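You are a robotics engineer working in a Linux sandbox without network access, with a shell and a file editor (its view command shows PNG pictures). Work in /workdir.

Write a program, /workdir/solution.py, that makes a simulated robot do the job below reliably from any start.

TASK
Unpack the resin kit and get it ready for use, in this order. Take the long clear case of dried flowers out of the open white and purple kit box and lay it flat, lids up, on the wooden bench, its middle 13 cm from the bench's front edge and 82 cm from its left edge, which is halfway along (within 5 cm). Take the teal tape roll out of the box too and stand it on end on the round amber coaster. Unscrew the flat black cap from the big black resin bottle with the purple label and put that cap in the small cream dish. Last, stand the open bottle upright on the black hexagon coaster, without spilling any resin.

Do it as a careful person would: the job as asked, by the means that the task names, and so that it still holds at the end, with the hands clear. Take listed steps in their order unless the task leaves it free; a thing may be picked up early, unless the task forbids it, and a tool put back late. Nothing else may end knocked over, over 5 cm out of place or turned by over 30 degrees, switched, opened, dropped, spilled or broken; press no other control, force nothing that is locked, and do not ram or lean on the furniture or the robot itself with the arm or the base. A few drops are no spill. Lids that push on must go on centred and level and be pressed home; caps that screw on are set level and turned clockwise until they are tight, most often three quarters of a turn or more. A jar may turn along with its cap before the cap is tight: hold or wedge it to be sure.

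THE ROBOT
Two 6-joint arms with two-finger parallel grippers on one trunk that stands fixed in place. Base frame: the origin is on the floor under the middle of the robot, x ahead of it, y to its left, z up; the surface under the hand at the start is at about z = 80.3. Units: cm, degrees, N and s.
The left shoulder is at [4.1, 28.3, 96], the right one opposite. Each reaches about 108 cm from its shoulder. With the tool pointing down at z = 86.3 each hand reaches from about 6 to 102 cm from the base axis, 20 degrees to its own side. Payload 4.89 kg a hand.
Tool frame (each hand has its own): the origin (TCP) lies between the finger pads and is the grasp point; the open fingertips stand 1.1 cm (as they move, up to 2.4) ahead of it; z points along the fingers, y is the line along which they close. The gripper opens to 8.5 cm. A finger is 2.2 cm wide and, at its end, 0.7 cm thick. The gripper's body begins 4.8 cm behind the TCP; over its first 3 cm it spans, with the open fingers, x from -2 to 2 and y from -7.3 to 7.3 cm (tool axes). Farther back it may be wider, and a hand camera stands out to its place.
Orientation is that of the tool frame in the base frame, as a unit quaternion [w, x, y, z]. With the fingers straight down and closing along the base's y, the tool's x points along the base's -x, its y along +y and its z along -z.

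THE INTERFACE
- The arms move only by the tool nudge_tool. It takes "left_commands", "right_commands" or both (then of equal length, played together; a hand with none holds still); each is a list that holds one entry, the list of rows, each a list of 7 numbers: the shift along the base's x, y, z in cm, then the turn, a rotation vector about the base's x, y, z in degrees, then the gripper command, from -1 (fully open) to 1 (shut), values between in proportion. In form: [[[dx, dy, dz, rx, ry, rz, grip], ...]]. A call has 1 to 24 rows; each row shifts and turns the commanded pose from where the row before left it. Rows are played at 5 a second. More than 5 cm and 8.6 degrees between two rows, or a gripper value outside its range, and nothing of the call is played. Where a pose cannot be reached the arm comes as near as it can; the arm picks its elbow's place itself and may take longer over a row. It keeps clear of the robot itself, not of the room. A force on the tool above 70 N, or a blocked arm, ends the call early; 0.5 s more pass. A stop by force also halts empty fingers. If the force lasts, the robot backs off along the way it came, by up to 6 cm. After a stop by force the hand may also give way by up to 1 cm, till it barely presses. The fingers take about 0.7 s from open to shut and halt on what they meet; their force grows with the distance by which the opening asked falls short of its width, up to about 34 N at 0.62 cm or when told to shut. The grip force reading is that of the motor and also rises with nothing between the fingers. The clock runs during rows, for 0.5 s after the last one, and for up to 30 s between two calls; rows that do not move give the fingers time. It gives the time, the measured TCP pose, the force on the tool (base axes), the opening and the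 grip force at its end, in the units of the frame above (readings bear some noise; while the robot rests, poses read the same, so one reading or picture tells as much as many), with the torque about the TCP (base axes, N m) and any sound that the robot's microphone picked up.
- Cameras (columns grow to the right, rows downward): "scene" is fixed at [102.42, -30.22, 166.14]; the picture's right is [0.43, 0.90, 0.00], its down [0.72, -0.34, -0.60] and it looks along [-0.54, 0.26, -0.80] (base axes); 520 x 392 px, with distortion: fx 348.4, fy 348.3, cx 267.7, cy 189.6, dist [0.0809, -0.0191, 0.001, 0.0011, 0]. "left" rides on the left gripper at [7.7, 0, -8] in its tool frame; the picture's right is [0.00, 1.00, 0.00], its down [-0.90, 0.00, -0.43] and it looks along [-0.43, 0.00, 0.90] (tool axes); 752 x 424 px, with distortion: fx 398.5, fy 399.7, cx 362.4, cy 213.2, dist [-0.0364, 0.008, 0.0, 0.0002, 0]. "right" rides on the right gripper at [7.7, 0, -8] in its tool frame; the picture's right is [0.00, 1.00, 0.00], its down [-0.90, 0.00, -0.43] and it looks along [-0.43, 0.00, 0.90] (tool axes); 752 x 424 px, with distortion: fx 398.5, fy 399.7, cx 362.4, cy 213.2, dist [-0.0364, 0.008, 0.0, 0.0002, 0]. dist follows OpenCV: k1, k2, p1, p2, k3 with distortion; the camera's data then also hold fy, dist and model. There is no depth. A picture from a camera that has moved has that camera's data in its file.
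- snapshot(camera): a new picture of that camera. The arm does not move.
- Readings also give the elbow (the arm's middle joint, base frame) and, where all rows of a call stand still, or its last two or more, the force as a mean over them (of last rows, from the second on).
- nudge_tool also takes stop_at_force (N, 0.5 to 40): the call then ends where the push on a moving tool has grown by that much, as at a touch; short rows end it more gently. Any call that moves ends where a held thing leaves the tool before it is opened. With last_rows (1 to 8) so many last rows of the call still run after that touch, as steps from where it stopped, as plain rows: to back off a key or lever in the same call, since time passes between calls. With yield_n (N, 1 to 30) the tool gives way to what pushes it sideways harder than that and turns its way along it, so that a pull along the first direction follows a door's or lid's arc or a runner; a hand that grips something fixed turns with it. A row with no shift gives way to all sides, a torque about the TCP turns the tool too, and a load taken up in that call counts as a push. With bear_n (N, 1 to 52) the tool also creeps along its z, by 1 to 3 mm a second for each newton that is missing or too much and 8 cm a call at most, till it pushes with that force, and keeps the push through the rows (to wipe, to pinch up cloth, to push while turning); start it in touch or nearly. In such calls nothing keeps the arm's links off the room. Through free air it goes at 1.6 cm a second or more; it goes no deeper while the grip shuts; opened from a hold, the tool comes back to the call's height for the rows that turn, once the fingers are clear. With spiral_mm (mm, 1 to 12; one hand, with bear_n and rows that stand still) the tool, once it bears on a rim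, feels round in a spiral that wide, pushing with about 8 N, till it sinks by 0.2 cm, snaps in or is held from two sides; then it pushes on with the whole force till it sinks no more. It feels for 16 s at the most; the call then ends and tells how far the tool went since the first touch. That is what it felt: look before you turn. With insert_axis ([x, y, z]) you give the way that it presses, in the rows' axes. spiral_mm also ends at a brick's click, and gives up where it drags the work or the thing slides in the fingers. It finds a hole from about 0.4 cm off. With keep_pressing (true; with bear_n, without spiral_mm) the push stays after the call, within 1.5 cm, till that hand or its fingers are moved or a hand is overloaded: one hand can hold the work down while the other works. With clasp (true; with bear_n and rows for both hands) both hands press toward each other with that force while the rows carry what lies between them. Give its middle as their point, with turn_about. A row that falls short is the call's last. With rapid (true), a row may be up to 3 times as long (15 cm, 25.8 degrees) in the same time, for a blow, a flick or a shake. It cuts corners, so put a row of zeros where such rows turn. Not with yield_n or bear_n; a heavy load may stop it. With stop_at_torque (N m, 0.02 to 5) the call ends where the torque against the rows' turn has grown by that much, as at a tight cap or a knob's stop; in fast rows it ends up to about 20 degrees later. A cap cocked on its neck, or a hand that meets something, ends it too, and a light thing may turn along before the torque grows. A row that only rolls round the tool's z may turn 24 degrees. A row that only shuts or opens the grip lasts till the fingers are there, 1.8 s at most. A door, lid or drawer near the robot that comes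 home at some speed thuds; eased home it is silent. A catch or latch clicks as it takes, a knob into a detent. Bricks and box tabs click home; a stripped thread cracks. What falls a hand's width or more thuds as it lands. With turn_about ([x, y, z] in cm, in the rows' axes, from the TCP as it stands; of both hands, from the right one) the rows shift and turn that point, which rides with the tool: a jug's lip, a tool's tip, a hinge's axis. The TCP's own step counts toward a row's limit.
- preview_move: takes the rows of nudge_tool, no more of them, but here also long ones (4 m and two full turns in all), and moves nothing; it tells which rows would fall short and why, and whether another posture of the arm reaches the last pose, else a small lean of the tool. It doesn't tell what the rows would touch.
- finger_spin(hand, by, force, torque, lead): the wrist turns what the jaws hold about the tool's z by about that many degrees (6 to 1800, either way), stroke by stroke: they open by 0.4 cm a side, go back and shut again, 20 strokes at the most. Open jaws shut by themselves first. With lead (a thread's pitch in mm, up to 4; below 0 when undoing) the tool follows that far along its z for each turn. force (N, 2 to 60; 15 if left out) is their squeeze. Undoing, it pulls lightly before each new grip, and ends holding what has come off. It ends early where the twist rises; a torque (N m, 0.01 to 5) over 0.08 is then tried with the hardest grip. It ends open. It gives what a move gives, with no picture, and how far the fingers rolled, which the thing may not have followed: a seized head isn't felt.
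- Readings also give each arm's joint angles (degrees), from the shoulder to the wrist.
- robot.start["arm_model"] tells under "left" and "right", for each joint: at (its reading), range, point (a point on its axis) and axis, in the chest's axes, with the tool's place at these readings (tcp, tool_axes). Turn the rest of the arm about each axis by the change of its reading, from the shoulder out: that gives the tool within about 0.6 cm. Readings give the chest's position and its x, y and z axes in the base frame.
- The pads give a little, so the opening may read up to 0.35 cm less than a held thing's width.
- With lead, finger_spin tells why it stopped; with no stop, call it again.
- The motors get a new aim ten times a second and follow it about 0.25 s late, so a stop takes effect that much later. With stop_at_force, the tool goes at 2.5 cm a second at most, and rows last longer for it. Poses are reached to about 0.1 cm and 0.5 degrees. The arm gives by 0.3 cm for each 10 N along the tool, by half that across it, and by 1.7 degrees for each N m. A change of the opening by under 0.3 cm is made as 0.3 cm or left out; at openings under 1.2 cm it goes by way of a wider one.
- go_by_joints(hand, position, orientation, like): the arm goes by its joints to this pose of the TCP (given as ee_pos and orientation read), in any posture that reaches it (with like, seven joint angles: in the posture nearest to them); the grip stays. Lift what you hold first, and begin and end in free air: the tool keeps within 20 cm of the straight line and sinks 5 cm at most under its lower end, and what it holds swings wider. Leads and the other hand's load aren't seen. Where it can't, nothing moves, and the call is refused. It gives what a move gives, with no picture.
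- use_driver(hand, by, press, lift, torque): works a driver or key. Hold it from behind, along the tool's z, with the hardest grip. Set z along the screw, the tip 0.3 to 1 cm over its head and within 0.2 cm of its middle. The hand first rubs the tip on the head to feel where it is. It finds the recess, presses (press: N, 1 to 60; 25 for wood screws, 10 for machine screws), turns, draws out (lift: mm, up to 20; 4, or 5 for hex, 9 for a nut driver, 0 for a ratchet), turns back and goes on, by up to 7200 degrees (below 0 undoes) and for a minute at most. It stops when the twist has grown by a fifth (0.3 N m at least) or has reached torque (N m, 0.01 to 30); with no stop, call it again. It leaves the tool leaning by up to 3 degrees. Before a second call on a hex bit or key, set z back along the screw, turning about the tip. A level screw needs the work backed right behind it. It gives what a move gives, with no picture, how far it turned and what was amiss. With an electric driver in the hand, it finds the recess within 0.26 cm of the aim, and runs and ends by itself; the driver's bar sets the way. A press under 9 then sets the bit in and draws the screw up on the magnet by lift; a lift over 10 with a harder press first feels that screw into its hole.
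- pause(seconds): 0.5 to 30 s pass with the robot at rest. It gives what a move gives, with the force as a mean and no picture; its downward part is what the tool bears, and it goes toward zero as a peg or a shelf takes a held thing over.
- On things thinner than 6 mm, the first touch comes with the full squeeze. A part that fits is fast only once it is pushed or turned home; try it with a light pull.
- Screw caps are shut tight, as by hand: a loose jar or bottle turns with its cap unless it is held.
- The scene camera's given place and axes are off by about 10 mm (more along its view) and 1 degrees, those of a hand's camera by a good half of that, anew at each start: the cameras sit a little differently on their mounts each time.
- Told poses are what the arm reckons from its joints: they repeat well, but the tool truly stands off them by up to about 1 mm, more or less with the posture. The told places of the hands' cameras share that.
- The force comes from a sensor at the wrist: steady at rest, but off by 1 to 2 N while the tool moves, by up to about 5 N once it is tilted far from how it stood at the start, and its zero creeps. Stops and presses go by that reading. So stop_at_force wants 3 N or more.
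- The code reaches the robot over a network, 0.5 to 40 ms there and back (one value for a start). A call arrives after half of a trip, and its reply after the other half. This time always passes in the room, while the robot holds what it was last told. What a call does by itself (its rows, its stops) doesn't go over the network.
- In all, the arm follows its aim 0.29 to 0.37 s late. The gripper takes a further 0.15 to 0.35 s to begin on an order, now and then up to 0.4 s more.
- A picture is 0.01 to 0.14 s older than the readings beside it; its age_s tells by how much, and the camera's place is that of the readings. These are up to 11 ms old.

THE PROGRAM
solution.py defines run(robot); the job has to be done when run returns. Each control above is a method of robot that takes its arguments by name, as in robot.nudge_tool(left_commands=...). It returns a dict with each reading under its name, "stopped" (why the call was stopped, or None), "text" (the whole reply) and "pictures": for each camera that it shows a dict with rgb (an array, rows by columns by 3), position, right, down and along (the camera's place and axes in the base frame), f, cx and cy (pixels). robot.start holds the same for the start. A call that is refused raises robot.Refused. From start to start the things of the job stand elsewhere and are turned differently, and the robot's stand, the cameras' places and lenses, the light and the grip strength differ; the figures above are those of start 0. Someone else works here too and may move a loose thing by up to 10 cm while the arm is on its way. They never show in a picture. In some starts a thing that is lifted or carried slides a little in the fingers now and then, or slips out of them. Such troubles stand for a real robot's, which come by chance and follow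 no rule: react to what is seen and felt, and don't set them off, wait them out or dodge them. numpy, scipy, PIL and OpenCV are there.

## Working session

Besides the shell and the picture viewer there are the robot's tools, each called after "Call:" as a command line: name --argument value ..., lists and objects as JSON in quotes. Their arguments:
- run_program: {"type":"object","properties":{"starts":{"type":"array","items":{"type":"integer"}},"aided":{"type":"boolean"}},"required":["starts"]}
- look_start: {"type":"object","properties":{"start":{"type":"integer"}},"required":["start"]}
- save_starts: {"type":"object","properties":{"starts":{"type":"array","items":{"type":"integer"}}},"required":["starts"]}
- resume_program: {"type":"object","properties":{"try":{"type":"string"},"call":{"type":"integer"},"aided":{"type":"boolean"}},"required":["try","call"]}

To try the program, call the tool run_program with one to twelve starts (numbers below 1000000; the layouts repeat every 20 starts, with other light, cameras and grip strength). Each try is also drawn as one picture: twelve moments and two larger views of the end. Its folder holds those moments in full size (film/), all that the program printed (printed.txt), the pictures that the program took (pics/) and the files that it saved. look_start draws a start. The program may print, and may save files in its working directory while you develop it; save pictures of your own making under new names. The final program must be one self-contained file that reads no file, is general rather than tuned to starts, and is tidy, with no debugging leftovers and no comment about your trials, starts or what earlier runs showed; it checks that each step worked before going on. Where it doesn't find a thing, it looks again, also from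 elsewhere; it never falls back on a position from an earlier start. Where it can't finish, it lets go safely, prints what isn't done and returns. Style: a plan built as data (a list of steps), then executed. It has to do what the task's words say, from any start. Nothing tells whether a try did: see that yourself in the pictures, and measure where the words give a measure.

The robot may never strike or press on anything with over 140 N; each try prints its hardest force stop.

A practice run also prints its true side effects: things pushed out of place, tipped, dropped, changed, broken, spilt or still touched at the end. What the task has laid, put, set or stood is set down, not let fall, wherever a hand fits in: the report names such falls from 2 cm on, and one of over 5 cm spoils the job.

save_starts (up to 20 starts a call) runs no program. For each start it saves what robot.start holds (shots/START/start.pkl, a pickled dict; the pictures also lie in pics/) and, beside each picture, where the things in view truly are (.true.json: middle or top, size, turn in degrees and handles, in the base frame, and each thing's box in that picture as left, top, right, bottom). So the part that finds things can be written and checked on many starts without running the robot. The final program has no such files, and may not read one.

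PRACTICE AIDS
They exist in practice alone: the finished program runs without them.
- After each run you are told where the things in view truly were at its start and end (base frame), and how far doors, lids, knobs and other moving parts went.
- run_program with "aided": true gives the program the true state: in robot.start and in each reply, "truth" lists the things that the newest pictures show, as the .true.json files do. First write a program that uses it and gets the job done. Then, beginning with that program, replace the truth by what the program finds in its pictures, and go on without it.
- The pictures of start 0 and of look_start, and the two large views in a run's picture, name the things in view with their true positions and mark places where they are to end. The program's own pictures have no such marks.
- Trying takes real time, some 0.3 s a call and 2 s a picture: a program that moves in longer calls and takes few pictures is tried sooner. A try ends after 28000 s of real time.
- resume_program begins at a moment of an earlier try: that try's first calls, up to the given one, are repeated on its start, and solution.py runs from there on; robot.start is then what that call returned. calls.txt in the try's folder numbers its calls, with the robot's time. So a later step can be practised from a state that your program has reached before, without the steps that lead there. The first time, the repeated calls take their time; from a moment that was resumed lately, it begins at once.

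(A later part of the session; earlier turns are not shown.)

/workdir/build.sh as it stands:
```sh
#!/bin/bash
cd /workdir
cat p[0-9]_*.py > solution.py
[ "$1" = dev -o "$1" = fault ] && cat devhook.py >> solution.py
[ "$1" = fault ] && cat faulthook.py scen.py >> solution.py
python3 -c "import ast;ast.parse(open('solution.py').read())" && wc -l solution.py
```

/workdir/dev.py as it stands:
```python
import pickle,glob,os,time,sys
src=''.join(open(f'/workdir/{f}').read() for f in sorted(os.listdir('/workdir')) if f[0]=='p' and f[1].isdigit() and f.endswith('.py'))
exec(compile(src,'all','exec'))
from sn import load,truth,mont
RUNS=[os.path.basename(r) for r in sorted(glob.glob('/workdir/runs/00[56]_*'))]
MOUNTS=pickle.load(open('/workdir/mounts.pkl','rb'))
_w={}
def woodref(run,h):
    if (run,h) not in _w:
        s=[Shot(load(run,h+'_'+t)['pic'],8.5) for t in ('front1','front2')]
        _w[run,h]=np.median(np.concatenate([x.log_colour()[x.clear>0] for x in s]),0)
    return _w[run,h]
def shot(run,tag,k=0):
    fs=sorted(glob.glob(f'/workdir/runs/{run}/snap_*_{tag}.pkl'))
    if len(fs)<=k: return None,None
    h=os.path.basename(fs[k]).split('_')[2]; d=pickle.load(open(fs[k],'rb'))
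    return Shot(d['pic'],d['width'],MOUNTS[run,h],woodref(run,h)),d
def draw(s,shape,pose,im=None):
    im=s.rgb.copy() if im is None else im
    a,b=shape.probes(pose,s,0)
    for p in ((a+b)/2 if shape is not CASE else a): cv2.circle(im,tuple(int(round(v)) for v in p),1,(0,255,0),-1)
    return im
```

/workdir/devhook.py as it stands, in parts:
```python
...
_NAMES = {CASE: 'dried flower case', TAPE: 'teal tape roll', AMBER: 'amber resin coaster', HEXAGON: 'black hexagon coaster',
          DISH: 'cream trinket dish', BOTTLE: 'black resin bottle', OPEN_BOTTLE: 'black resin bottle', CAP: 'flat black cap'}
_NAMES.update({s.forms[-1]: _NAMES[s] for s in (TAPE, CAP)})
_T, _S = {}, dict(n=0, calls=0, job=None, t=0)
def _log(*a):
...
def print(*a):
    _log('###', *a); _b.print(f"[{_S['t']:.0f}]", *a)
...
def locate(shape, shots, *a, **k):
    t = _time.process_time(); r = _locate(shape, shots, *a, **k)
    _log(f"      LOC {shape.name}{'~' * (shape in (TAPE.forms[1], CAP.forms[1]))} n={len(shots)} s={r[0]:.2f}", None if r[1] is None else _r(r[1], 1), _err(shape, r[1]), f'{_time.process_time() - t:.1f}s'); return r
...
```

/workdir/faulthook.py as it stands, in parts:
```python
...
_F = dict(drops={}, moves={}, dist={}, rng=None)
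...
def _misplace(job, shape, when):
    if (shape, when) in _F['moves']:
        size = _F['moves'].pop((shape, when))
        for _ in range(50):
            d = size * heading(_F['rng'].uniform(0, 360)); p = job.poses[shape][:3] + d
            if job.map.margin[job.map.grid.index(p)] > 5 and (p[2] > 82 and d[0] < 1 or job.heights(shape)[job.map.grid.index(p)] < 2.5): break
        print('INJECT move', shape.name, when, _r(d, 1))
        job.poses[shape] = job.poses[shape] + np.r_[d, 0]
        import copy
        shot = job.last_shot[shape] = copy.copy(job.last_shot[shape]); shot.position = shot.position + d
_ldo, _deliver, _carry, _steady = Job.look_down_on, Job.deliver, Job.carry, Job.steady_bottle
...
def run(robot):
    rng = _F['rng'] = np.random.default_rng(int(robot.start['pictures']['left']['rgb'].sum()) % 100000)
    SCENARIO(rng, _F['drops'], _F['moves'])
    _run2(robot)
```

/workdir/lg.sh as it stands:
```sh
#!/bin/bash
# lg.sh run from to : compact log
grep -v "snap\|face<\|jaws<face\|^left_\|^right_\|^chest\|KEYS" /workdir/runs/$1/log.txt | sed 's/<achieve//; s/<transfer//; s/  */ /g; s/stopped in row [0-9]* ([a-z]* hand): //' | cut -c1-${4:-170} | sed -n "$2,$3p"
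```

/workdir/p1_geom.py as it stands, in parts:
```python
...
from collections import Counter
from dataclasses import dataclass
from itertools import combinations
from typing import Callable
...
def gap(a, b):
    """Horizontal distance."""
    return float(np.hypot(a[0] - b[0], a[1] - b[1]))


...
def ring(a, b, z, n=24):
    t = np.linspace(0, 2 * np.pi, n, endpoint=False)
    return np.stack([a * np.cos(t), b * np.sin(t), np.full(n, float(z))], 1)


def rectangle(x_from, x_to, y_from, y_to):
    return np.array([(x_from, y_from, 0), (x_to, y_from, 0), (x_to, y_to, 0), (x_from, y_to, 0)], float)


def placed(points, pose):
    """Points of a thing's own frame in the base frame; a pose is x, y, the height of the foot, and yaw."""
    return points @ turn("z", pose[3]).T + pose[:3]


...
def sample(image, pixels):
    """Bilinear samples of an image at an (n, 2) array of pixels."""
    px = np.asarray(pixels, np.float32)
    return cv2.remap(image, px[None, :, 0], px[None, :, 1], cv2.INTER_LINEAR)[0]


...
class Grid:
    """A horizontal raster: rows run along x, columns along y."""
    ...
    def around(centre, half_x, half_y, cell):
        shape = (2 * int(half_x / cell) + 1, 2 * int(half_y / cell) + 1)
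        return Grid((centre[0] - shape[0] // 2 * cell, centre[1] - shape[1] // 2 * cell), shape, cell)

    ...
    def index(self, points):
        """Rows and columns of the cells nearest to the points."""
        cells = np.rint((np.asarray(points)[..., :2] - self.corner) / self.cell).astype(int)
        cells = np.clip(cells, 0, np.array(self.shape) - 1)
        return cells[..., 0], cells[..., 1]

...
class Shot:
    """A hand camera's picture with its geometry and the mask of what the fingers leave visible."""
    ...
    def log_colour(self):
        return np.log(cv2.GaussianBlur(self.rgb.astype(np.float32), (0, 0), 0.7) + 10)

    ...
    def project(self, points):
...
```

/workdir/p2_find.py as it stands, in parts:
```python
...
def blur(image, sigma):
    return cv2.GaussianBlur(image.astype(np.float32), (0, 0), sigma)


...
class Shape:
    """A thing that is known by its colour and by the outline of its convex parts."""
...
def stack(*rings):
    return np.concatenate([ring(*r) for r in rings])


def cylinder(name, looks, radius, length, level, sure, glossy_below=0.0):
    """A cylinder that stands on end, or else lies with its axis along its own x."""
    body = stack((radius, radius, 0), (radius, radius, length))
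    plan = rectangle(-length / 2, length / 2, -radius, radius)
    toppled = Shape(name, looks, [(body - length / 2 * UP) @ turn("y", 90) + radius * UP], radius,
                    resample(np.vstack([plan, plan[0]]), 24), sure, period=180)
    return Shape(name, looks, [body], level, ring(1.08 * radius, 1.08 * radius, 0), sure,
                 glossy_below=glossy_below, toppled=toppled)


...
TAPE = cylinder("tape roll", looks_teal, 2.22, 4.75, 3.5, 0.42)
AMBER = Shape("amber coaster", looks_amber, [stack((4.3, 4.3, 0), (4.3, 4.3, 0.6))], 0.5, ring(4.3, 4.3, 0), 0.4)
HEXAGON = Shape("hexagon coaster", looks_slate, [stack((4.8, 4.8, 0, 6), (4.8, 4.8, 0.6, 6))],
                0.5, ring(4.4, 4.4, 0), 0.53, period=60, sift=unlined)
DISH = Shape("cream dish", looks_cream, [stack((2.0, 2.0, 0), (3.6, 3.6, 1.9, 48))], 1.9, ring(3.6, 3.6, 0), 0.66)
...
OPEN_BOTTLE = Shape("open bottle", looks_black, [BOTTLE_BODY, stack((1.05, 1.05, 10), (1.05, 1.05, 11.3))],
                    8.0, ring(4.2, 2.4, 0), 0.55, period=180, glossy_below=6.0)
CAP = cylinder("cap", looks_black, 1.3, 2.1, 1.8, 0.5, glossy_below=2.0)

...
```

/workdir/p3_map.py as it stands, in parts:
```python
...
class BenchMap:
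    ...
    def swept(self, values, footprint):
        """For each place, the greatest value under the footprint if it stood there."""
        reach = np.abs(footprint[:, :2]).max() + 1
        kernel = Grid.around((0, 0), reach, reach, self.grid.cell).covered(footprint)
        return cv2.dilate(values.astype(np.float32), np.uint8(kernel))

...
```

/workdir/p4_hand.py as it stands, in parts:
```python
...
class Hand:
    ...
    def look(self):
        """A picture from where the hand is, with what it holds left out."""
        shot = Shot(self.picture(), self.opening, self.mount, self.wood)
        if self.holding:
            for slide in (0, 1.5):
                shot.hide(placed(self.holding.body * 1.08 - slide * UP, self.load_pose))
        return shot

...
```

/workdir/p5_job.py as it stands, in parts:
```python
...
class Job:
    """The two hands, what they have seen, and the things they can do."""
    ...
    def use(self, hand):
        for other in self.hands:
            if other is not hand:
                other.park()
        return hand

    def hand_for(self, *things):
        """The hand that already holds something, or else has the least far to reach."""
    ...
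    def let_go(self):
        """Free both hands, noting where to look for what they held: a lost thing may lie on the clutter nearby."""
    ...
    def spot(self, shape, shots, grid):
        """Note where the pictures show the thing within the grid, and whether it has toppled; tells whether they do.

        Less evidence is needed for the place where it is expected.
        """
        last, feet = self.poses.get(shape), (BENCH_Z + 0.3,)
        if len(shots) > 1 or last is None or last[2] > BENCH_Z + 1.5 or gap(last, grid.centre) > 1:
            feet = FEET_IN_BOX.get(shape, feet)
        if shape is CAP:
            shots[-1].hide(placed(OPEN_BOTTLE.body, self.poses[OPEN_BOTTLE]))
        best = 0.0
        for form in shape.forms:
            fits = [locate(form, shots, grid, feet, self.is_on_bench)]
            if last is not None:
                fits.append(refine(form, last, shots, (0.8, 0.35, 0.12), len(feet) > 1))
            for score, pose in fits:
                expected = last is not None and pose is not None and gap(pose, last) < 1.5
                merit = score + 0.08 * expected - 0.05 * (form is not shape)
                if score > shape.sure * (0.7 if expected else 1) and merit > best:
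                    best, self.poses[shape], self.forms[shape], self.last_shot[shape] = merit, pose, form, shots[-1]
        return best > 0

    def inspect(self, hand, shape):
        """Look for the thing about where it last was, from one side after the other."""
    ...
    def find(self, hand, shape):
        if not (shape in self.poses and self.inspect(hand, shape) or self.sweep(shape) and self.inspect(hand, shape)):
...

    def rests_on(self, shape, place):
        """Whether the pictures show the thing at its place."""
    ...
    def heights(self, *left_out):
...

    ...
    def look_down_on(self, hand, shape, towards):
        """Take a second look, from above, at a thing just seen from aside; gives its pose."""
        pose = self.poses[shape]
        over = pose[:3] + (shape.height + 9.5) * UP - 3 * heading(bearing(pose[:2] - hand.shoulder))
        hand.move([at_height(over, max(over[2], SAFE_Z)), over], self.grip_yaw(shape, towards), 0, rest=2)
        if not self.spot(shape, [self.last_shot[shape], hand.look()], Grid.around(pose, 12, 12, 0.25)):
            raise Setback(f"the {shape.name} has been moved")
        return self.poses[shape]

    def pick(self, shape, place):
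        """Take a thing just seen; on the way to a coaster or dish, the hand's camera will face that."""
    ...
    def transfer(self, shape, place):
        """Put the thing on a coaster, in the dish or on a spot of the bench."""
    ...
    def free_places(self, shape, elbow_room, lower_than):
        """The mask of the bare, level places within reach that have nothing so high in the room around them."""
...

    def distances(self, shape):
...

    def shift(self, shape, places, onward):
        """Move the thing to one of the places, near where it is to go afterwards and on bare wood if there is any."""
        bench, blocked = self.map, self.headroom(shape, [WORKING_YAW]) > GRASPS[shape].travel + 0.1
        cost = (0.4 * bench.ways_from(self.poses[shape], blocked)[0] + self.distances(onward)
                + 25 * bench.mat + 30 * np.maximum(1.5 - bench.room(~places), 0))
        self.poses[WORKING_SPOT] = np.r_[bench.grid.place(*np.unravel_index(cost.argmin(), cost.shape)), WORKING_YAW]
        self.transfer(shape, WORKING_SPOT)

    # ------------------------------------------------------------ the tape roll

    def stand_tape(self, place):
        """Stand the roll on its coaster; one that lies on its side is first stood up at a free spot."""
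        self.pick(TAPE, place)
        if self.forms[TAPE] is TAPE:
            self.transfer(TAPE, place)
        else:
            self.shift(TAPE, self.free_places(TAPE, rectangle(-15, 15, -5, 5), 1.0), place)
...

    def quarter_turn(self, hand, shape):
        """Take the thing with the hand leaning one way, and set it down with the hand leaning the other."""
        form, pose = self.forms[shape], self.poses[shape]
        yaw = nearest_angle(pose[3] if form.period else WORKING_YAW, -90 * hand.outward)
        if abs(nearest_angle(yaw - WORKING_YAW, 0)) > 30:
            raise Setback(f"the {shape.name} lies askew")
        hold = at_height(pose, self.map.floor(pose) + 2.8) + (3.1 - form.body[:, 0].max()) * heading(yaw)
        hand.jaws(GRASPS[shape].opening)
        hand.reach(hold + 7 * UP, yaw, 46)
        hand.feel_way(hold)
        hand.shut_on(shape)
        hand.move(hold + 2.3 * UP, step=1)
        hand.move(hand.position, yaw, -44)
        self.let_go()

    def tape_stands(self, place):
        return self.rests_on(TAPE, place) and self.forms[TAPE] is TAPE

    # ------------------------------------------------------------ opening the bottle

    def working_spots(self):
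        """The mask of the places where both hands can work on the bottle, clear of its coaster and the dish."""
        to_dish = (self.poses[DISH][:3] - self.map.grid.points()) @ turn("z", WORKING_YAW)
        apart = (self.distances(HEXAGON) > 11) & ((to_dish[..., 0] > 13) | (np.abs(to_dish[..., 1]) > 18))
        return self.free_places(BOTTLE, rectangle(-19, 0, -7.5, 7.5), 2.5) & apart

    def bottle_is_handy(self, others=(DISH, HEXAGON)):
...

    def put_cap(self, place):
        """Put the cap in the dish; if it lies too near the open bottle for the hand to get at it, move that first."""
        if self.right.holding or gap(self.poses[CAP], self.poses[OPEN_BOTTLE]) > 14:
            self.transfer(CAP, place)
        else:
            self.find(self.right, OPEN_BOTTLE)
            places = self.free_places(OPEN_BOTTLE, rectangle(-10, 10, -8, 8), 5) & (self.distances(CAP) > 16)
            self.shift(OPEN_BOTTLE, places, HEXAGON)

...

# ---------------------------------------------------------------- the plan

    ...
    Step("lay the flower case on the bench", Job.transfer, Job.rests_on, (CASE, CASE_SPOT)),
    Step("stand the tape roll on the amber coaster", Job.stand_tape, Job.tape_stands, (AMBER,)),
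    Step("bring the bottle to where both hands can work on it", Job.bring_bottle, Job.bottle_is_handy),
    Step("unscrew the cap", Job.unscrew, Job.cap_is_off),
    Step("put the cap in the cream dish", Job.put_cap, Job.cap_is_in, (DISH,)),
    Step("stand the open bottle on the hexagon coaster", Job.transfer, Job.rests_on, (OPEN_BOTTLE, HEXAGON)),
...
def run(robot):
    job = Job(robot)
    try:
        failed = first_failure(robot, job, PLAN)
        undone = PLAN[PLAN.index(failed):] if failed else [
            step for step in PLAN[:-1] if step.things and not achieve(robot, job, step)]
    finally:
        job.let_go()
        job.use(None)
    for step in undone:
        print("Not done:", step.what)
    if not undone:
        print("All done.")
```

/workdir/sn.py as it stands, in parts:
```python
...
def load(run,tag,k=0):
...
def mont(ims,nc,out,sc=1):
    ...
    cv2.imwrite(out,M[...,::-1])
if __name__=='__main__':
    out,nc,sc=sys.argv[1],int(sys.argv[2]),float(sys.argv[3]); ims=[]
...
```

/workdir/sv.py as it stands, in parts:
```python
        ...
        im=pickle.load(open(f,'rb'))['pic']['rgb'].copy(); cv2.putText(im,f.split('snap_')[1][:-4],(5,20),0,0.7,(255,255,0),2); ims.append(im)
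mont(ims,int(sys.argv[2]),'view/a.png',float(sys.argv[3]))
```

Call:
run_program --starts '[3,24]' --aided true

```text
start 3: the program ran to its end; ended at 646 s after 346 calls; force stops 0; side effects: none; picture: runs/017_start3/film.png
truly, at the start (base frame, cm): dried flower case middle [74.6, 0.3, 85.9], turned -90.0 degrees; craft bench top [43.5, -15.0, 80.0], turned -90.0 degrees; teal tape roll middle [77.0, 10.0, 85.2], turned -90.0 degrees; amber resin coaster middle [48.7, 46.6, 80.3], turned -43.0 degrees; black resin bottle middle [78.2, -27.0, 86.0], turned -105.0 degrees; cream trinket dish middle [52.2, -42.8, 81.0], turned -44.0 degrees; black hexagon coaster middle [44.3, 3.8, 80.3], turned -128.0 degrees; flat black cap middle [78.2, -27.0, 91.4], turned -105.0 degrees; small powder brush middle [63.8, 33.5, 80.4], turned -85.0 degrees; gold jump ring middle [66.2, -32.2, 80.4], turned -90.0 degrees; gold jump ring middle [67.1, -32.6, 80.4], turned -40.0 degrees; gold jump ring middle [65.8, -31.4, 80.4], turned 60.0 degrees; large zip bag middle [68.5, -32.7, 80.5]; key ring middle [67.1, -28.0, 81.0], turned 50.0 degrees; key ring middle [66.8, -27.6, 80.8], turned -20.0 degrees; purple sprig lid middle [76.1, 5.6, 86.5], turned to -0.0 degrees (shut 0.0, open 100.0)
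truly, at the end (base frame, cm): dried flower case middle [43.9, -15.0, 80.5], turned -90.0 degrees; craft bench top [43.5, -15.0, 80.0], turned -90.0 degrees; teal tape roll middle [48.8, 46.7, 83.1], turned -90.0 degrees; amber resin coaster middle [48.7, 46.6, 80.3], turned -43.0 degrees; black resin bottle middle [44.4, 3.8, 86.3], turned -96.0 degrees; cream trinket dish middle [51.8, -42.7, 81.0], turned -42.0 degrees; black hexagon coaster middle [44.3, 3.8, 80.3], turned -128.0 degrees; flat black cap middle [51.5, -42.5, 81.5], turned -76.0 degrees; deep paperweight mould middle [61.0, -50.5, 81.0], turned -90.0 degrees; bookmark mould middle [60.5, -61.0, 80.3], turned -86.0 degrees; square tile mould middle [67.5, -51.0, 80.4], turned -96.0 degrees; blue wiping cloth middle [69.3, 54.8, 80.3], its own corners [[60.1, 62.7, 80.3], [61.3, 46.1, 80.4], [78.0, 47.1, 80.3], [76.8, 63.7, 80.3]], 100% lying open; round coaster mould middle [69.5, -62.0, 80.5], turned -90.0 degrees; tweezers leaf middle [58.7, -79.8, 80.3], turned to -0.0 degrees (shut 0.0, open 5.0); steel tweezers middle [59.3, -81.0, 80.3], turned -90.0 degrees
truly, parts that move: purple sprig lid turns from 0 (shut) to 100 (open) degrees: -0 at the start, -0 to -0 on the way, -0 at the end; white blossom lid turns from 0 (shut) to 100 (open) degrees: -0 at the start, -0 to -0 on the way, 0 at the end; yellow blossom lid turns from 0 (shut) to 100 (open) degrees: -0 at the start, -0 to -0 on the way, 0 at the end; cream sprig lid turns from 0 (shut) to 100 (open) degrees: -0 at the start, -0 to -0 on the way, 0 at the end; teal sprig lid turns from 0 (shut) to 100 (open) degrees: -0 at the start, -0 to -0 on the way, 0 at the end; pink blossom lid turns from 0 (shut) to 100 (open) degrees: -0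 at the start, -0 to -0 on the way, -0 at the end; blue blossom lid turns from 0 (shut) to 100 (open) degrees: -0 at the start, -0 to -0 on the way, -0 at the end; yellow sprig lid turns from 0 (shut) to 100 (open) degrees: -0 at the start, -0 to -0 on the way, -0 at the end
[307] INJECT drop cap after 23.0
[315] put the cap in the cream dish: the cap is not between the fingers
[367] turn 0 form upright 0
[406] turn 1 lying 90
[445] turn 2 lying 180
[484] turn 3 lying 90
[523] turn 4 form upright 0
[646] All done.

start 24: the program ran to its end; ended at 651 s after 353 calls; force stops 0; side effects: resin bottle/cap tipped; picture: runs/017_start24/film.png
truly, at the start (base frame, cm): dried flower case middle [79.6, -4.7, 85.9], turned -90.0 degrees; craft bench top [48.5, -20.0, 80.0], turned -90.0 degrees; teal tape roll middle [82.0, 5.0, 85.2], turned -90.0 degrees; amber resin coaster middle [57.2, 38.3, 80.3], turned 53.0 degrees; black resin bottle middle [83.2, -32.0, 86.0], turned -105.0 degrees; cream trinket dish middle [41.9, -33.2, 81.0], turned -69.0 degrees; black hexagon coaster middle [49.4, 20.0, 80.3], turned 126.0 degrees; flat black cap middle [83.2, -32.0, 91.4], turned -105.0 degrees; large zip bag middle [73.5, -37.7, 80.5]; deep paperweight mould middle [66.0, -55.5, 81.0], turned -90.0 degrees; key ring middle [72.1, -33.0, 81.0], turned 50.0 degrees; key ring middle [71.8, -32.6, 80.8], turned -20.0 degrees; key ring middle [71.4, -32.3, 80.5], turned -90.0 degrees; oblong bezel frame middle [74.5, -32.0, 81.3], turned 150.0 degrees; square tile mould middle [72.5, -56.0, 80.4], turned -96.0 degrees; black necklace cord middle [79.8, -43.5, 80.4]
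truly, at the end (base frame, cm): dried flower case middle [49.1, -20.2, 80.5], turned -90.0 degrees; craft bench top [48.5, -20.0, 80.0], turned -90.0 degrees; teal tape roll middle [57.4, 38.3, 83.1], turned -90.0 degrees; amber resin coaster middle [57.2, 38.3, 80.3], turned 53.0 degrees; black resin bottle middle [49.4, 20.0, 86.3], turned -94.0 degrees; cream trinket dish middle [42.2, -33.4, 81.0], turned -66.0 degrees; black hexagon coaster middle [49.4, 20.0, 80.3], turned 126.0 degrees; flat black cap middle [42.5, -33.6, 81.7], turned 179.0 degrees; deep paperweight mould middle [66.0, -55.5, 81.0], turned -90.0 degrees; bookmark mould middle [65.5, -66.0, 80.3], turned -86.0 degrees; red blossom lid middle [47.6, -25.4, 81.1], turned to -0.0 degrees (shut 0.0, open 100.0); pink sprig lid middle [50.5, -25.5, 81.1], turned to -0.0 degrees (shut 0.0, open 100.0); dried red blossom middle [47.8, -25.4, 80.3], turned 33.0 degrees
truly, parts that move: pink blossom lid turns from 0 (shut) to 100 (open) degrees: -0 at the start, -0 to -0 on the way, -0 at the end; blue blossom lid turns from 0 (shut) to 100 (open) degrees: -0 at the start, -0 to -0 on the way, -0 at the end; white blossom lid turns from 0 (shut) to 100 (open) degrees: -0 at the start, -0 to -0 on the way, -0 at the end; cream sprig lid turns from 0 (shut) to 100 (open) degrees: -0 at the start, -0 to -0 on the way, 0 at the end; yellow blossom lid turns from 0 (shut) to 100 (open) degrees: -0 at the start, -0 to -0 on the way, 0 at the end; purple sprig lid turns from 0 (shut) to 100 (open) degrees: -0 at the start, -0 to -0 on the way, -0 at the end; yellow sprig lid turns from 0 (shut) to 100 (open) degrees: -0 at the start, -0 to -0 on the way, -0 at the end; red blossom lid turns from 0 (shut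) to 100 (open) degrees: -0 at the start, -0 to -0 on the way, -0 at the end
[310] INJECT drop cap after 22.7
[318] put the cap in the cream dish: the cap is not between the fingers
[372] turn 0 lying 90
[410] turn 1 form upright 180
[449] turn 2 lying 90
[488] turn 3 form upright 0
[527] turn 4 lying 90
[651] All done.
```

```bash
cd /workdir; cat > t_cap.py <<'EOF'
from dev import *
def snaps(run):
    for f in sorted(glob.glob(f'/workdir/runs/{run}/snap_*.pkl'),key=lambda f:int(f.split('snap_')[1].split('_')[0])):
        d=pickle.load(open(f,'rb')); d['f']=f.split('snap_')[1][:-4]; yield d
def shot_of(d): return Shot(d['pic'],d['width'],d['mount'],d['wood'])
def tr(d,n): return next(t for t in d['truth'] if t['name']==n)
if __name__=='__main__':
    ims=[]
    for run in ('017_start3','017_start24'):
        L=list(snaps(run)); idx=[i for i,d in enumerate(L) if 'put_cap' in d['f']][::2]
        for col in (-2,-1,0,1):
          if col==-2 or col==-1 or col==0:
            for i in idx:
                d=L[i+col]; s=shot_of(d); t=tr(d,'flat black cap'); c=np.array(t['centre']); px=s.project(c); r=int(2.6*398/np.linalg.norm(c-s.position))
                im=cv2.getRectSubPix(s.rgb,(2*r,2*r),tuple(map(float,px))); im=cv2.resize(im,(200,200),interpolation=cv2.INTER_CUBIC)
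                im=np.uint8(255*(im/255.)**0.6); cv2.putText(im,f"{d['f'][:2]} t{t['tilt']}",(3,15),0,0.5,(255,255,0),1); ims.append(im)
    mont(ims,5,'view/a.png',1.0)
EOF
python3 t_cap.py
```

```text
(no output)
```

View /workdir/view/a.png

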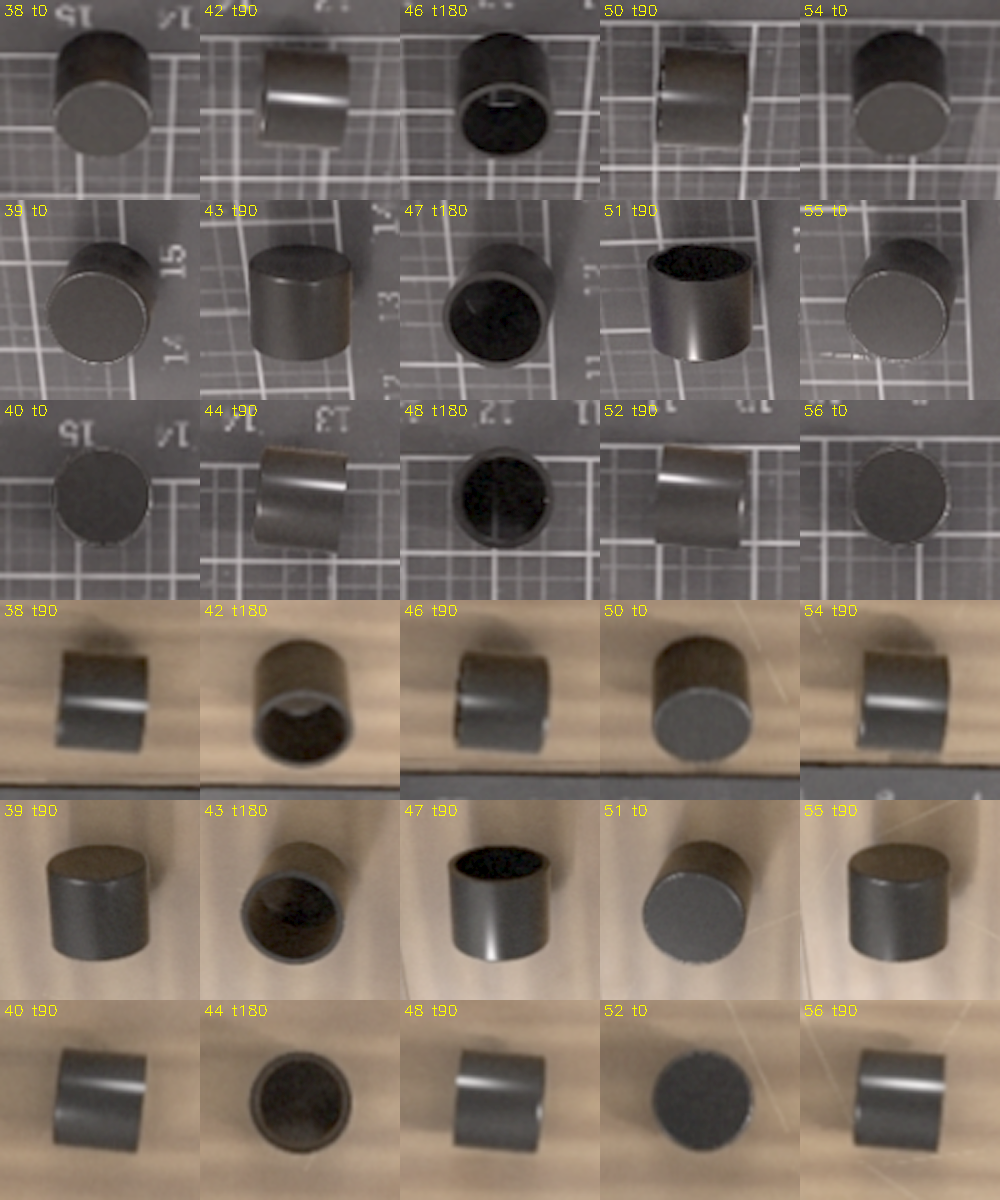

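```bash
cd /workdir; cat > t_cap2.py <<'EOF'
from t_cap import *
def feats(s,pose):
    L=s.log_colour().mean(2)-s.wood.mean()
    disc=np.concatenate([ring(r,r,2.1,n) for r,n in ((0.3,6),(0.6,12),(0.9,18))])
    v=sample(blur(L,1),s.project(placed(disc,pose)))
    return f"m{np.median(v):.2f} sd{v.std():.2f}"
def lined(tone,ppc):
    return (tone+cv2.morphologyEx(tone,cv2.MORPH_OPEN,cv2.getStructuringElement(cv2.MORPH_ELLIPSE,(int(float(sys.argv[1])*ppc)|1,)*2)))/2
if float(sys.argv[1])>0:
    for f in CAP.forms: f.sift=lined
for run in sys.argv[2:]:
    L=list(snaps(run))
    for i,d in enumerate(L):
        if 'look_down_on' not in d['f'] and not ('pick' in d['f'] and 'inspect' in L[i-1]['f']): continue
        t=tr(d,'flat black cap') if any(t['name']=='flat black cap' for t in d['truth']) else None
        if t is None or t['centre'][2]>83 or gap(t['centre'],d['pic']['position'])>14: continue
        a,b=shot_of(L[i-1]),shot_of(d); c=np.array(t['centre']); out=f"{run[:3]}_{run[9:]} {d['f'][:2]} t{t['tilt']:3d}"
        for sh in ([a],[a,b]):
            r=[locate(f,sh,Grid.around(c+[2,2,0],15,15,0.25),(80.3,),lambda p:True) for f in CAP.forms]
            out+=' | '+' '.join(f"{s:.2f}({gap(p,c):.1f})" for s,p in r)
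        p=r[0][1]
        print(out,'|',feats(a,p),'|',feats(b,p))
EOF
python3 t_cap2.py 0 017_start3 017_start24 014_start19 014_start3 014_start4 016_start24 010_start12 011_start35 011_start37; echo; python3 t_cap2.py 1.3 017_start3 014_start19 014_start3
```

```text
017_3 36 t  0 | 0.72(0.2) 0.69(0.4) | 0.58(0.2) 0.55(0.2) | m-0.84 sd0.01 | m-0.97 sd0.06
017_3 39 t  0 | 0.71(0.2) 0.60(0.4) | 0.54(18.4) 0.54(0.1) | m-1.49 sd0.20 | m0.00 sd0.61
017_3 43 t 90 | 0.44(0.4) 0.69(0.2) | 0.49(15.4) 0.65(0.2) | m-1.38 sd0.21 | m-1.54 sd0.13
017_3 47 t180 | 0.81(0.1) 0.74(0.3) | 0.57(0.3) 0.69(0.1) | m-2.10 sd0.23 | m-2.11 sd0.12
017_3 51 t 90 | 0.32(9.4) 0.72(0.7) | 0.42(10.2) 0.73(0.1) | m-1.26 sd0.24 | m-1.38 sd0.11
017_3 55 t  0 | 0.69(0.2) 0.61(0.4) | 0.53(0.2) 0.60(14.1) | m-0.90 sd0.01 | m-0.76 sd0.08
017_3 60 t  0 | 0.67(0.3) 0.60(0.4) | 0.52(0.2) 0.52(0.2) | m-0.82 sd0.02 | m-0.74 sd0.08
017_24 36 t 90 | 0.52(0.2) 0.71(0.1) | 0.54(0.2) 0.75(0.0) | m-0.81 sd0.29 | m-0.78 sd0.32
017_24 39 t 90 | 0.55(0.5) 0.74(0.2) | 0.50(0.2) 0.74(0.1) | m-0.94 sd0.35 | m-1.19 sd0.18
017_24 43 t180 | 0.81(0.1) 0.74(0.4) | 0.66(0.0) 0.61(0.3) | m-1.86 sd0.28 | m-1.92 sd0.22
017_24 47 t 90 | 0.60(0.5) 0.75(0.2) | 0.46(0.2) 0.71(0.2) | m-1.00 sd0.22 | m-1.08 sd0.37
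017_24 51 t  0 | 0.83(0.3) 0.77(0.5) | 0.52(0.2) 0.54(14.5) | m-0.87 sd0.07 | m-0.87 sd0.07
017_24 55 t 90 | 0.58(0.5) 0.71(0.5) | 0.53(19.2) 0.60(0.2) | m-1.48 sd0.19 | m0.00 sd0.00
017_24 60 t 90 | 0.56(0.5) 0.71(0.5) | 0.54(19.2) 0.64(0.2) | m-1.44 sd0.21 | m0.00 sd0.00
014_19 42 t 90 | 0.57(2.6) 0.62(2.4) | 0.33(7.9) 0.47(0.3) | m-0.89 sd0.34 | m-1.70 sd0.53
014_19 46 t 90 | 0.54(0.3) 0.71(0.1) | 0.35(0.4) 0.65(0.1) | m-0.79 sd0.24 | m-0.67 sd0.43
014_3 42 t102 | 0.53(6.5) 0.56(6.2) | 0.30(6.7) 0.46(15.6) | m-2.33 sd0.07 | m-0.32 sd0.15
014_3 51 t102 | 0.66(0.1) 0.52(0.3) | 0.58(16.2) 0.68(0.2) | m-1.67 sd0.37 | m0.00 sd0.75
014_4 41 t  0 | 0.80(0.4) 0.76(0.6) | 0.80(0.4) 0.75(0.6) | m-0.71 sd0.05 | m0.00 sd0.00
014_4 45 t  0 | 0.78(0.4) 0.71(0.6) | 0.53(15.5) 0.52(14.8) | m-1.43 sd0.33 | m0.00 sd0.12
014_4 49 t  0 | 0.55(0.4) 0.53(0.8) | 0.48(0.1) 0.47(15.4) | m-0.11 sd0.14 | m-0.77 sd0.12
016_24 35 t  0 | 0.83(0.2) 0.76(0.4) | 0.72(0.0) 0.57(0.2) | m-0.81 sd0.04 | m-1.05 sd0.02
016_24 40 t  0 | 0.84(0.2) 0.78(0.4) | 0.56(0.2) 0.56(0.4) | m-0.86 sd0.01 | m-0.91 sd0.07
010_12 40 t  0 | 0.67(0.1) 0.62(19.5) | 0.66(19.7) 0.59(19.4) | m-1.35 sd0.63 | m0.00 sd0.00
011_35 40 t  0 | 0.61(0.4) 0.60(0.7) | 0.45(0.3) 0.42(0.4) | m-0.69 sd0.07 | m-0.56 sd0.10
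011_37 36 t  0 | 0.73(0.3) 0.65(0.6) | 0.56(0.3) 0.47(0.3) | m-0.60 sd0.09 | m-0.96 sd0.03

017_3 36 t  0 | 0.72(0.2) 0.71(0.4) | 0.61(0.1) 0.55(0.2) | m-0.84 sd0.01 | m-0.97 sd0.06
017_3 39 t  0 | 0.71(0.2) 0.65(0.4) | 0.55(18.4) 0.53(0.4) | m-1.49 sd0.20 | m0.00 sd0.58
017_3 43 t 90 | 0.35(0.5) 0.54(0.3) | 0.48(15.3) 0.54(0.1) | m-1.38 sd0.21 | m-1.54 sd0.13
017_3 47 t180 | 0.81(0.1) 0.77(0.3) | 0.66(0.2) 0.69(0.1) | m-2.09 sd0.21 | m-2.10 sd0.12
017_3 51 t 90 | 0.44(8.1) 0.70(0.7) | 0.42(10.2) 0.69(0.1) | m-1.26 sd0.24 | m-1.38 sd0.10
017_3 55 t  0 | 0.71(0.2) 0.68(14.0) | 0.56(0.2) 0.53(0.4) | m-0.90 sd0.01 | m-0.76 sd0.08
017_3 60 t  0 | 0.69(0.3) 0.72(13.9) | 0.55(0.2) 0.51(0.2) | m-0.82 sd0.01 | m-0.74 sd0.08
014_19 42 t 90 | 0.55(2.6) 0.59(2.4) | 0.27(2.6) 0.42(0.3) | m-1.22 sd0.20 | m-0.80 sd0.24
014_19 46 t 90 | 0.54(0.3) 0.68(0.1) | 0.39(11.5) 0.55(0.0) | m-0.80 sd0.12 | m0.00 sd0.00
014_3 42 t102 | 0.55(6.6) 0.56(6.3) | 0.27(1.2) 0.36(6.1) | m-1.44 sd0.06 | m-1.24 sd0.32
014_3 51 t102 | 0.45(0.8) 0.49(16.1) | 0.58(16.2) 0.62(0.2) | m-1.66 sd0.37 | m0.00 sd0.75
```

```bash
cd /workdir; ./lg.sh 014_start4 1 2000 150 | grep -B12 -A22 "in the way" | grep -v "dish\|jaws<\|park" | cut -c1-130; sed -i 's/CAP = cylinder("cap", looks_black, 1.3, 2.1, 1.8, 0.5, glossy_below=2.0)/CAP = cylinder("cap", looks_black, 1.3, 2.1, 1.8, 0.5)/' p2_find.py; sed -i 's/Grid.around(c+\[2,2,0\],15,15,0.25)/Grid.around(c+[1,1,0],6,6,0.25)/' t_cap2.py; python3 t_cap2.py 0 017_start3 017_start24 014_start19 014_start3 014_start4 016_start24 010_start12 011_start35 011_start37
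```

```text
 NEAR cap s=0.78 [51.6, -4.8, 80.3, 0.0] err=[-0.38, 0.03, 0.3]
 LOC cap~ n=1 s=0.71 [51.4, -4.8, 80.3, 5.5] err=[-0.59, -0.01, 0.3] dyaw=74.5 0.3s
 NEAR cap~ s=0.71 [51.4, -4.8, 80.3, 4.9] err=[-0.59, -0.0, 0.3] dyaw=73.9
214 424.9 look_down_on<look_down_on<pick r p=[48.88, -6.09, 91.91] F=[0.3, -0.2, -0.1] w=8.51 
 LOC cap n=2 s=0.53 [56.3, 10.0, 80.3, 0.0] err=[4.34, 14.84, 0.3] 0.2s
 NEAR cap s=0.38 [52.0, -4.7, 80.3, 0.0] err=[-0.03, 0.12, 0.3]
 LOC cap~ n=2 s=0.52 [55.9, 9.5, 80.3, 120.7] err=[3.88, 14.33, 0.3] dyaw=9.7 0.6s
 NEAR cap~ s=0.40 [51.8, -4.8, 80.3, -2.0] err=[-0.21, -0.02, 0.3] dyaw=67.0
217 429.7 reach<pick r p=[56.37, 10.02, 85.89] F=[-0.4, -0.1, -0.4] w=4.6 
 AGREE cap s=0.71
219 431.1 feel_way<pick r p=[56.41, 10.03, 85.1] F=[0.6, -0.2, 0.3] w=4.65 TOUCH 
220 432.8 rise<let_go<let_go r p=[56.32, 9.97, 97.0] F=[-0.2, 0.0, 0.1] w=4.6 
 LOC cap n=1 s=0.55 [51.8, -4.5, 80.3, 0.0] err=[-0.24, 0.27, 0.3] 0.1s
 NEAR cap s=0.40 [56.3, 10.1, 80.3, 0.0] err=[4.25, 14.85, 0.3]
 LOC cap~ n=1 s=0.54 [70.8, 14.8, 80.3, 53.0] err=[18.8, 19.59, 0.3] dyaw=-58.0 0.3s
 NEAR cap~ s=0.39 [56.0, 10.1, 80.3, -6.4] err=[3.96, 14.89, 0.3] dyaw=62.6
226 444.9 look_down_on<look_down_on<pick r p=[49.08, -5.89, 91.86] F=[0.2, -0.5, 0.7] w=8.51 
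 LOC cap n=2 s=0.48 [51.9, -4.7, 80.3, 0.0] err=[-0.09, 0.05, 0.3] 0.2s
 NEAR cap s=0.48 [51.9, -4.7, 80.3, 0.0] err=[-0.08, 0.05, 0.3]
 LOC cap~ n=2 s=0.35 [51.7, -4.9, 80.3, 6.1] err=[-0.34, -0.14, 0.3] dyaw=75.1 0.6s
 NEAR cap~ s=0.35 [51.6, -4.9, 80.3, -2.4] err=[-0.38, -0.07, 0.3] dyaw=66.6
229 448.7 reach<pick r p=[51.93, -4.73, 85.96] F=[-0.3, -0.4, 0.1] w=4.6 
 AGREE cap s=0.62
231 451.2 feel_way<pick r p=[51.92, -4.71, 82.96] F=[0.0, 0.3, 0.1] w=4.6 
233 454.4 carry<carry<deliver r p=[51.91, -4.73, 85.02] F=[-0.2, -0.2, 0.5] w=2.65 rel=[-0.0, 0.0, -1.9] yaw=-68.0 tilt=0 
234 460.0 carry<carry<deliver r p=[54.91, -33.92, 85.04] F=[-0.1, 0.1, 0.6] w=2.65 rel=[-0.0, 0.0, -1.9] yaw=-68.0 tilt=0 
235 461.5 carry<carry<deliver r p=[52.02, -34.54, 85.05] F=[-0.7, 0.1, 0.7] w=2.65 rel=[-0.0, 0.0, -2.0] yaw=-68.0 tilt=0 
017_3 36 t  0 | 0.72(0.2) 0.69(0.4) | 0.73(0.1) 0.55(0.2) | m-0.84 sd0.02 | m-0.96 sd0.06
017_3 39 t  0 | 0.71(0.2) 0.60(0.4) | 0.70(0.2) 0.54(0.1) | m-0.87 sd0.01 | m-0.94 sd0.05
017_3 43 t 90 | 0.44(0.4) 0.69(0.2) | 0.40(0.2) 0.65(0.2) | m-0.86 sd0.41 | m-1.13 sd0.14
017_3 47 t180 | 0.81(0.1) 0.74(0.3) | 0.81(0.1) 0.69(0.1) | m-2.09 sd0.17 | m-2.15 sd0.14
017_3 51 t 90 | 0.40(8.2) 0.72(0.7) | 0.42(0.2) 0.73(0.1) | m-0.95 sd0.20 | m-1.08 sd0.43
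017_3 55 t  0 | 0.69(0.2) 0.61(0.4) | 0.69(0.1) 0.53(0.4) | m-0.90 sd0.01 | m-0.74 sd0.09
017_3 60 t  0 | 0.67(0.3) 0.60(0.4) | 0.66(0.1) 0.52(0.2) | m-0.83 sd0.02 | m-0.73 sd0.08
017_24 36 t 90 | 0.52(0.2) 0.71(0.1) | 0.54(0.2) 0.75(0.0) | m-0.82 sd0.29 | m-0.79 sd0.32
017_24 39 t 90 | 0.55(0.5) 0.74(0.2) | 0.55(0.1) 0.74(0.1) | m-0.94 sd0.36 | m-1.15 sd0.17
017_24 43 t180 | 0.81(0.1) 0.74(0.4) | 0.77(0.1) 0.61(0.3) | m-1.88 sd0.30 | m-1.94 sd0.22
017_24 47 t 90 | 0.60(0.5) 0.75(0.2) | 0.52(0.2) 0.71(0.2) | m-0.98 sd0.21 | m-1.00 sd0.38
017_24 51 t  0 | 0.83(0.3) 0.77(0.5) | 0.65(0.2) 0.53(0.5) | m-0.88 sd0.02 | m-0.86 sd0.07
017_24 55 t 90 | 0.58(0.5) 0.71(0.5) | 0.50(0.1) 0.60(0.2) | m-0.87 sd0.36 | m-0.98 sd0.22
017_24 60 t 90 | 0.56(0.5) 0.71(0.5) | 0.48(0.1) 0.64(0.2) | m-0.85 sd0.30 | m-0.90 sd0.21
014_19 42 t 90 | 0.57(2.6) 0.62(2.4) | 0.38(0.2) 0.47(0.3) | m-0.87 sd0.48 | m-0.99 sd0.19
014_19 46 t 90 | 0.54(0.3) 0.71(0.1) | 0.43(0.2) 0.65(0.1) | m-0.87 sd0.22 | m-0.73 sd0.52
014_3 42 t102 | 0.53(6.5) 0.56(6.2) | 0.30(6.7) 0.40(6.1) | m-2.33 sd0.05 | m-0.30 sd0.15
014_3 51 t102 | 0.66(0.1) 0.52(0.3) | 0.58(0.0) 0.68(0.2) | m-0.94 sd0.51 | m-1.16 sd0.14
014_4 41 t  0 | 0.80(0.4) 0.76(0.6) | 0.80(0.4) 0.75(0.6) | m-0.71 sd0.05 | m0.00 sd0.00
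014_4 45 t  0 | 0.78(0.4) 0.71(0.6) | 0.49(0.1) 0.45(0.6) | m-0.74 sd0.08 | m-0.60 sd0.11
014_4 49 t  0 | 0.55(0.4) 0.53(0.8) | 0.48(0.1) 0.35(0.3) | m-0.11 sd0.14 | m-0.77 sd0.12
016_24 35 t  0 | 0.83(0.2) 0.76(0.4) | 0.72(0.0) 0.57(0.2) | m-0.81 sd0.04 | m-1.05 sd0.02
016_24 40 t  0 | 0.84(0.2) 0.78(0.4) | 0.71(0.1) 0.56(0.4) | m-0.86 sd0.04 | m-0.92 sd0.06
010_12 40 t  0 | 0.67(0.1) 0.64(0.2) | 0.62(0.1) 0.45(0.1) | m-0.70 sd0.02 | m-0.44 sd0.11
011_35 40 t  0 | 0.61(0.4) 0.60(0.6) | 0.52(0.1) 0.42(0.4) | m-0.69 sd0.05 | m-0.51 sd0.10
011_37 36 t  0 | 0.73(0.3) 0.65(0.6) | 0.65(0.2) 0.47(0.3) | m-0.60 sd0.07 | m-0.96 sd0.04
```

```bash
cd /workdir; python3 - <<'EOF'
def sub(f,a,b):
    s=open(f).read(); assert s.count(a)==1,(f,a,s.count(a)); open(f,'w').write(s.replace(a,b))
sub('p1_geom.py','from dataclasses import dataclass\n','from copy import copy\nfrom dataclasses import dataclass\n')
sub('p2_find.py','def cylinder(name, looks, radius, length, level, sure, glossy_below=0.0):','def cylinder(name, looks, radius, length, level, sure):')
sub('p2_find.py','''    return Shape(name, looks, [body], level, ring(1.08 * radius, 1.08 * radius, 0), sure,
                 glossy_below=glossy_below, toppled=toppled)''','''    return Shape(name, looks, [body], level, ring(1.08 * radius, 1.08 * radius, 0), sure, toppled=toppled)''')
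sub('p2_find.py','''CAP = cylinder("cap", looks_black, 1.3, 2.1, 1.8, 0.5)
''','''CAP = cylinder("cap", looks_black, 1.3, 2.1, 1.8, 0.5)
UPTURNED_CAP = copy(CAP)


def shows_inside(shot, pose):
    """Whether the cap that stands at this pose is upside down: its inside is far darker than its top."""
    top = placed(stack((0.3, 0.3, CAP.height), (0.7, 0.7, CAP.height)), pose)
    return np.median(sample(shot.log_colour(), shot.project(top)) - shot.wood) < -1.55
''')
sub('p5_job.py','''        return best > 0

''','''        if best and self.forms[shape] is CAP and shows_inside(shots[-1], self.poses[CAP]):
            self.forms[CAP] = UPTURNED_CAP
        return best > 0

''')
sub('p5_job.py','[self.last_shot[shape], hand.look()], Grid.around(pose, 12, 12, 0.25))','[self.last_shot[shape], hand.look()], Grid.around(pose, 4, 4, 0.25))')
s=open('p5_job.py').read()
a=s.index('    # ------------------------------------------------------------ the tape roll'); b=s.index('    def quarter_turn(self')
s=s[:a]+'''    # ------------------------------------------------------------ the tape roll and the cap

    def stand(self, shape, place):
        """Stand the roll or the cap at its place; one that has toppled is first turned upright at a free spot."""
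        if not self.hand_for(shape).holding:
            self.pick(shape, place)
        if self.forms[shape] is shape:
            self.transfer(shape, place)
            return
        nothing_tall = self.map.swept(self.heights(shape), ring(17, 17, 0)) < 9
        self.shift(shape, self.free_places(shape, rectangle(-14, 14, -7, 7), 1.2) & nothing_tall, place)
        hand = self.hand_for(shape)
        for _ in range(3):
            self.find(hand, shape)
            self.look_down_on(hand, shape, -90 * hand.outward)
            if self.forms[shape] is shape:
                return
            self.quarter_turn(hand, shape)

'''+s[b:]
a=s.index('    def tape_stands(self'); b=s.index('    # ------------------------------------------------------------ opening the bottle')
s=s[:a]+'''    def stands_on(self, shape, place):
        return self.rests_on(shape, place) and self.forms[shape] is shape

    def put_away(self, cap, place):
        """Put the cap at its place; if it lies too near the open bottle for the hand to get at it, move that first."""
        if self.right.holding or gap(self.poses[cap], self.poses[OPEN_BOTTLE]) > 14:
            self.stand(cap, place)
        else:
            self.find(self.right, OPEN_BOTTLE)
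            places = self.free_places(OPEN_BOTTLE, rectangle(-10, 10, -8, 8), 5) & (self.distances(cap) > 16)
            self.shift(OPEN_BOTTLE, places, HEXAGON)

'''+s[b:]
a=s.index('    def put_cap(self'); b=s.index('# ---------------------------------------------------------------- the plan')
s=s[:a].rstrip()+'\n\n\n'+s[b:]
s=s.replace('Job.stand_tape, Job.tape_stands, (AMBER,))','Job.stand, Job.stands_on, (TAPE, AMBER))').replace('Job.put_cap, Job.cap_is_in, (DISH,))','Job.put_away, Job.rests_on, (CAP, DISH))')
open('p5_job.py','w').write(s)
sub('p5_job.py','''    finally:
        job.let_go()
        job.use(None)
''','''    finally:
        job.let_go()
        with suppress(Setback):
            job.use(None)
''')
sub('p1_geom.py','from copy import copy\n','from contextlib import suppress\nfrom copy import copy\n')
sub('devhook.py',"_T, _S = {}","_NAMES[UPTURNED_CAP] = _NAMES[CAP]\n_T, _S = {}")
sub('faulthook.py',"        import copy\n","")
sub('faulthook.py',"copy.copy(","copy(")
EOF
cat > scen.py <<'EOF'
def SCENARIO(rng, drops, moves):
    rng = _F['rng'] = np.random.default_rng(int(rng.integers(1000)) + _F['seed'])
    drops[TAPE] = rng.uniform(0.5, 25)
    drops[CAP] = rng.uniform(0.5, 25)
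EOF
sed -i "s/    rng = _F\['rng'\] = np.random.default_rng(int(robot.start\['pictures'\]\['left'\]\['rgb'\].sum()) % 100000)/    _F['seed'] = int(abs(sum(robot.start['right_ee_pos']) * 1000 + sum(robot.start['left_ee_pos']) * 37) + robot.start['pictures']['left']['f'] * 100)\n    rng = _F['rng'] = np.random.default_rng(_F['seed'])/" faulthook.py; sed -i '2d' scen.py; cat scen.py; tail -5 faulthook.py; ./build.sh fault
```

```text
def SCENARIO(rng, drops, moves):
    drops[TAPE] = rng.uniform(0.5, 25)
    drops[CAP] = rng.uniform(0.5, 25)
def run(robot):
    _F['seed'] = int(abs(sum(robot.start['right_ee_pos']) * 1000 + sum(robot.start['left_ee_pos']) * 37) + robot.start['pictures']['left']['f'] * 100)
    rng = _F['rng'] = np.random.default_rng(_F['seed'])
    SCENARIO(rng, _F['drops'], _F['moves'])
    _run2(robot)
1366 solution.py
```

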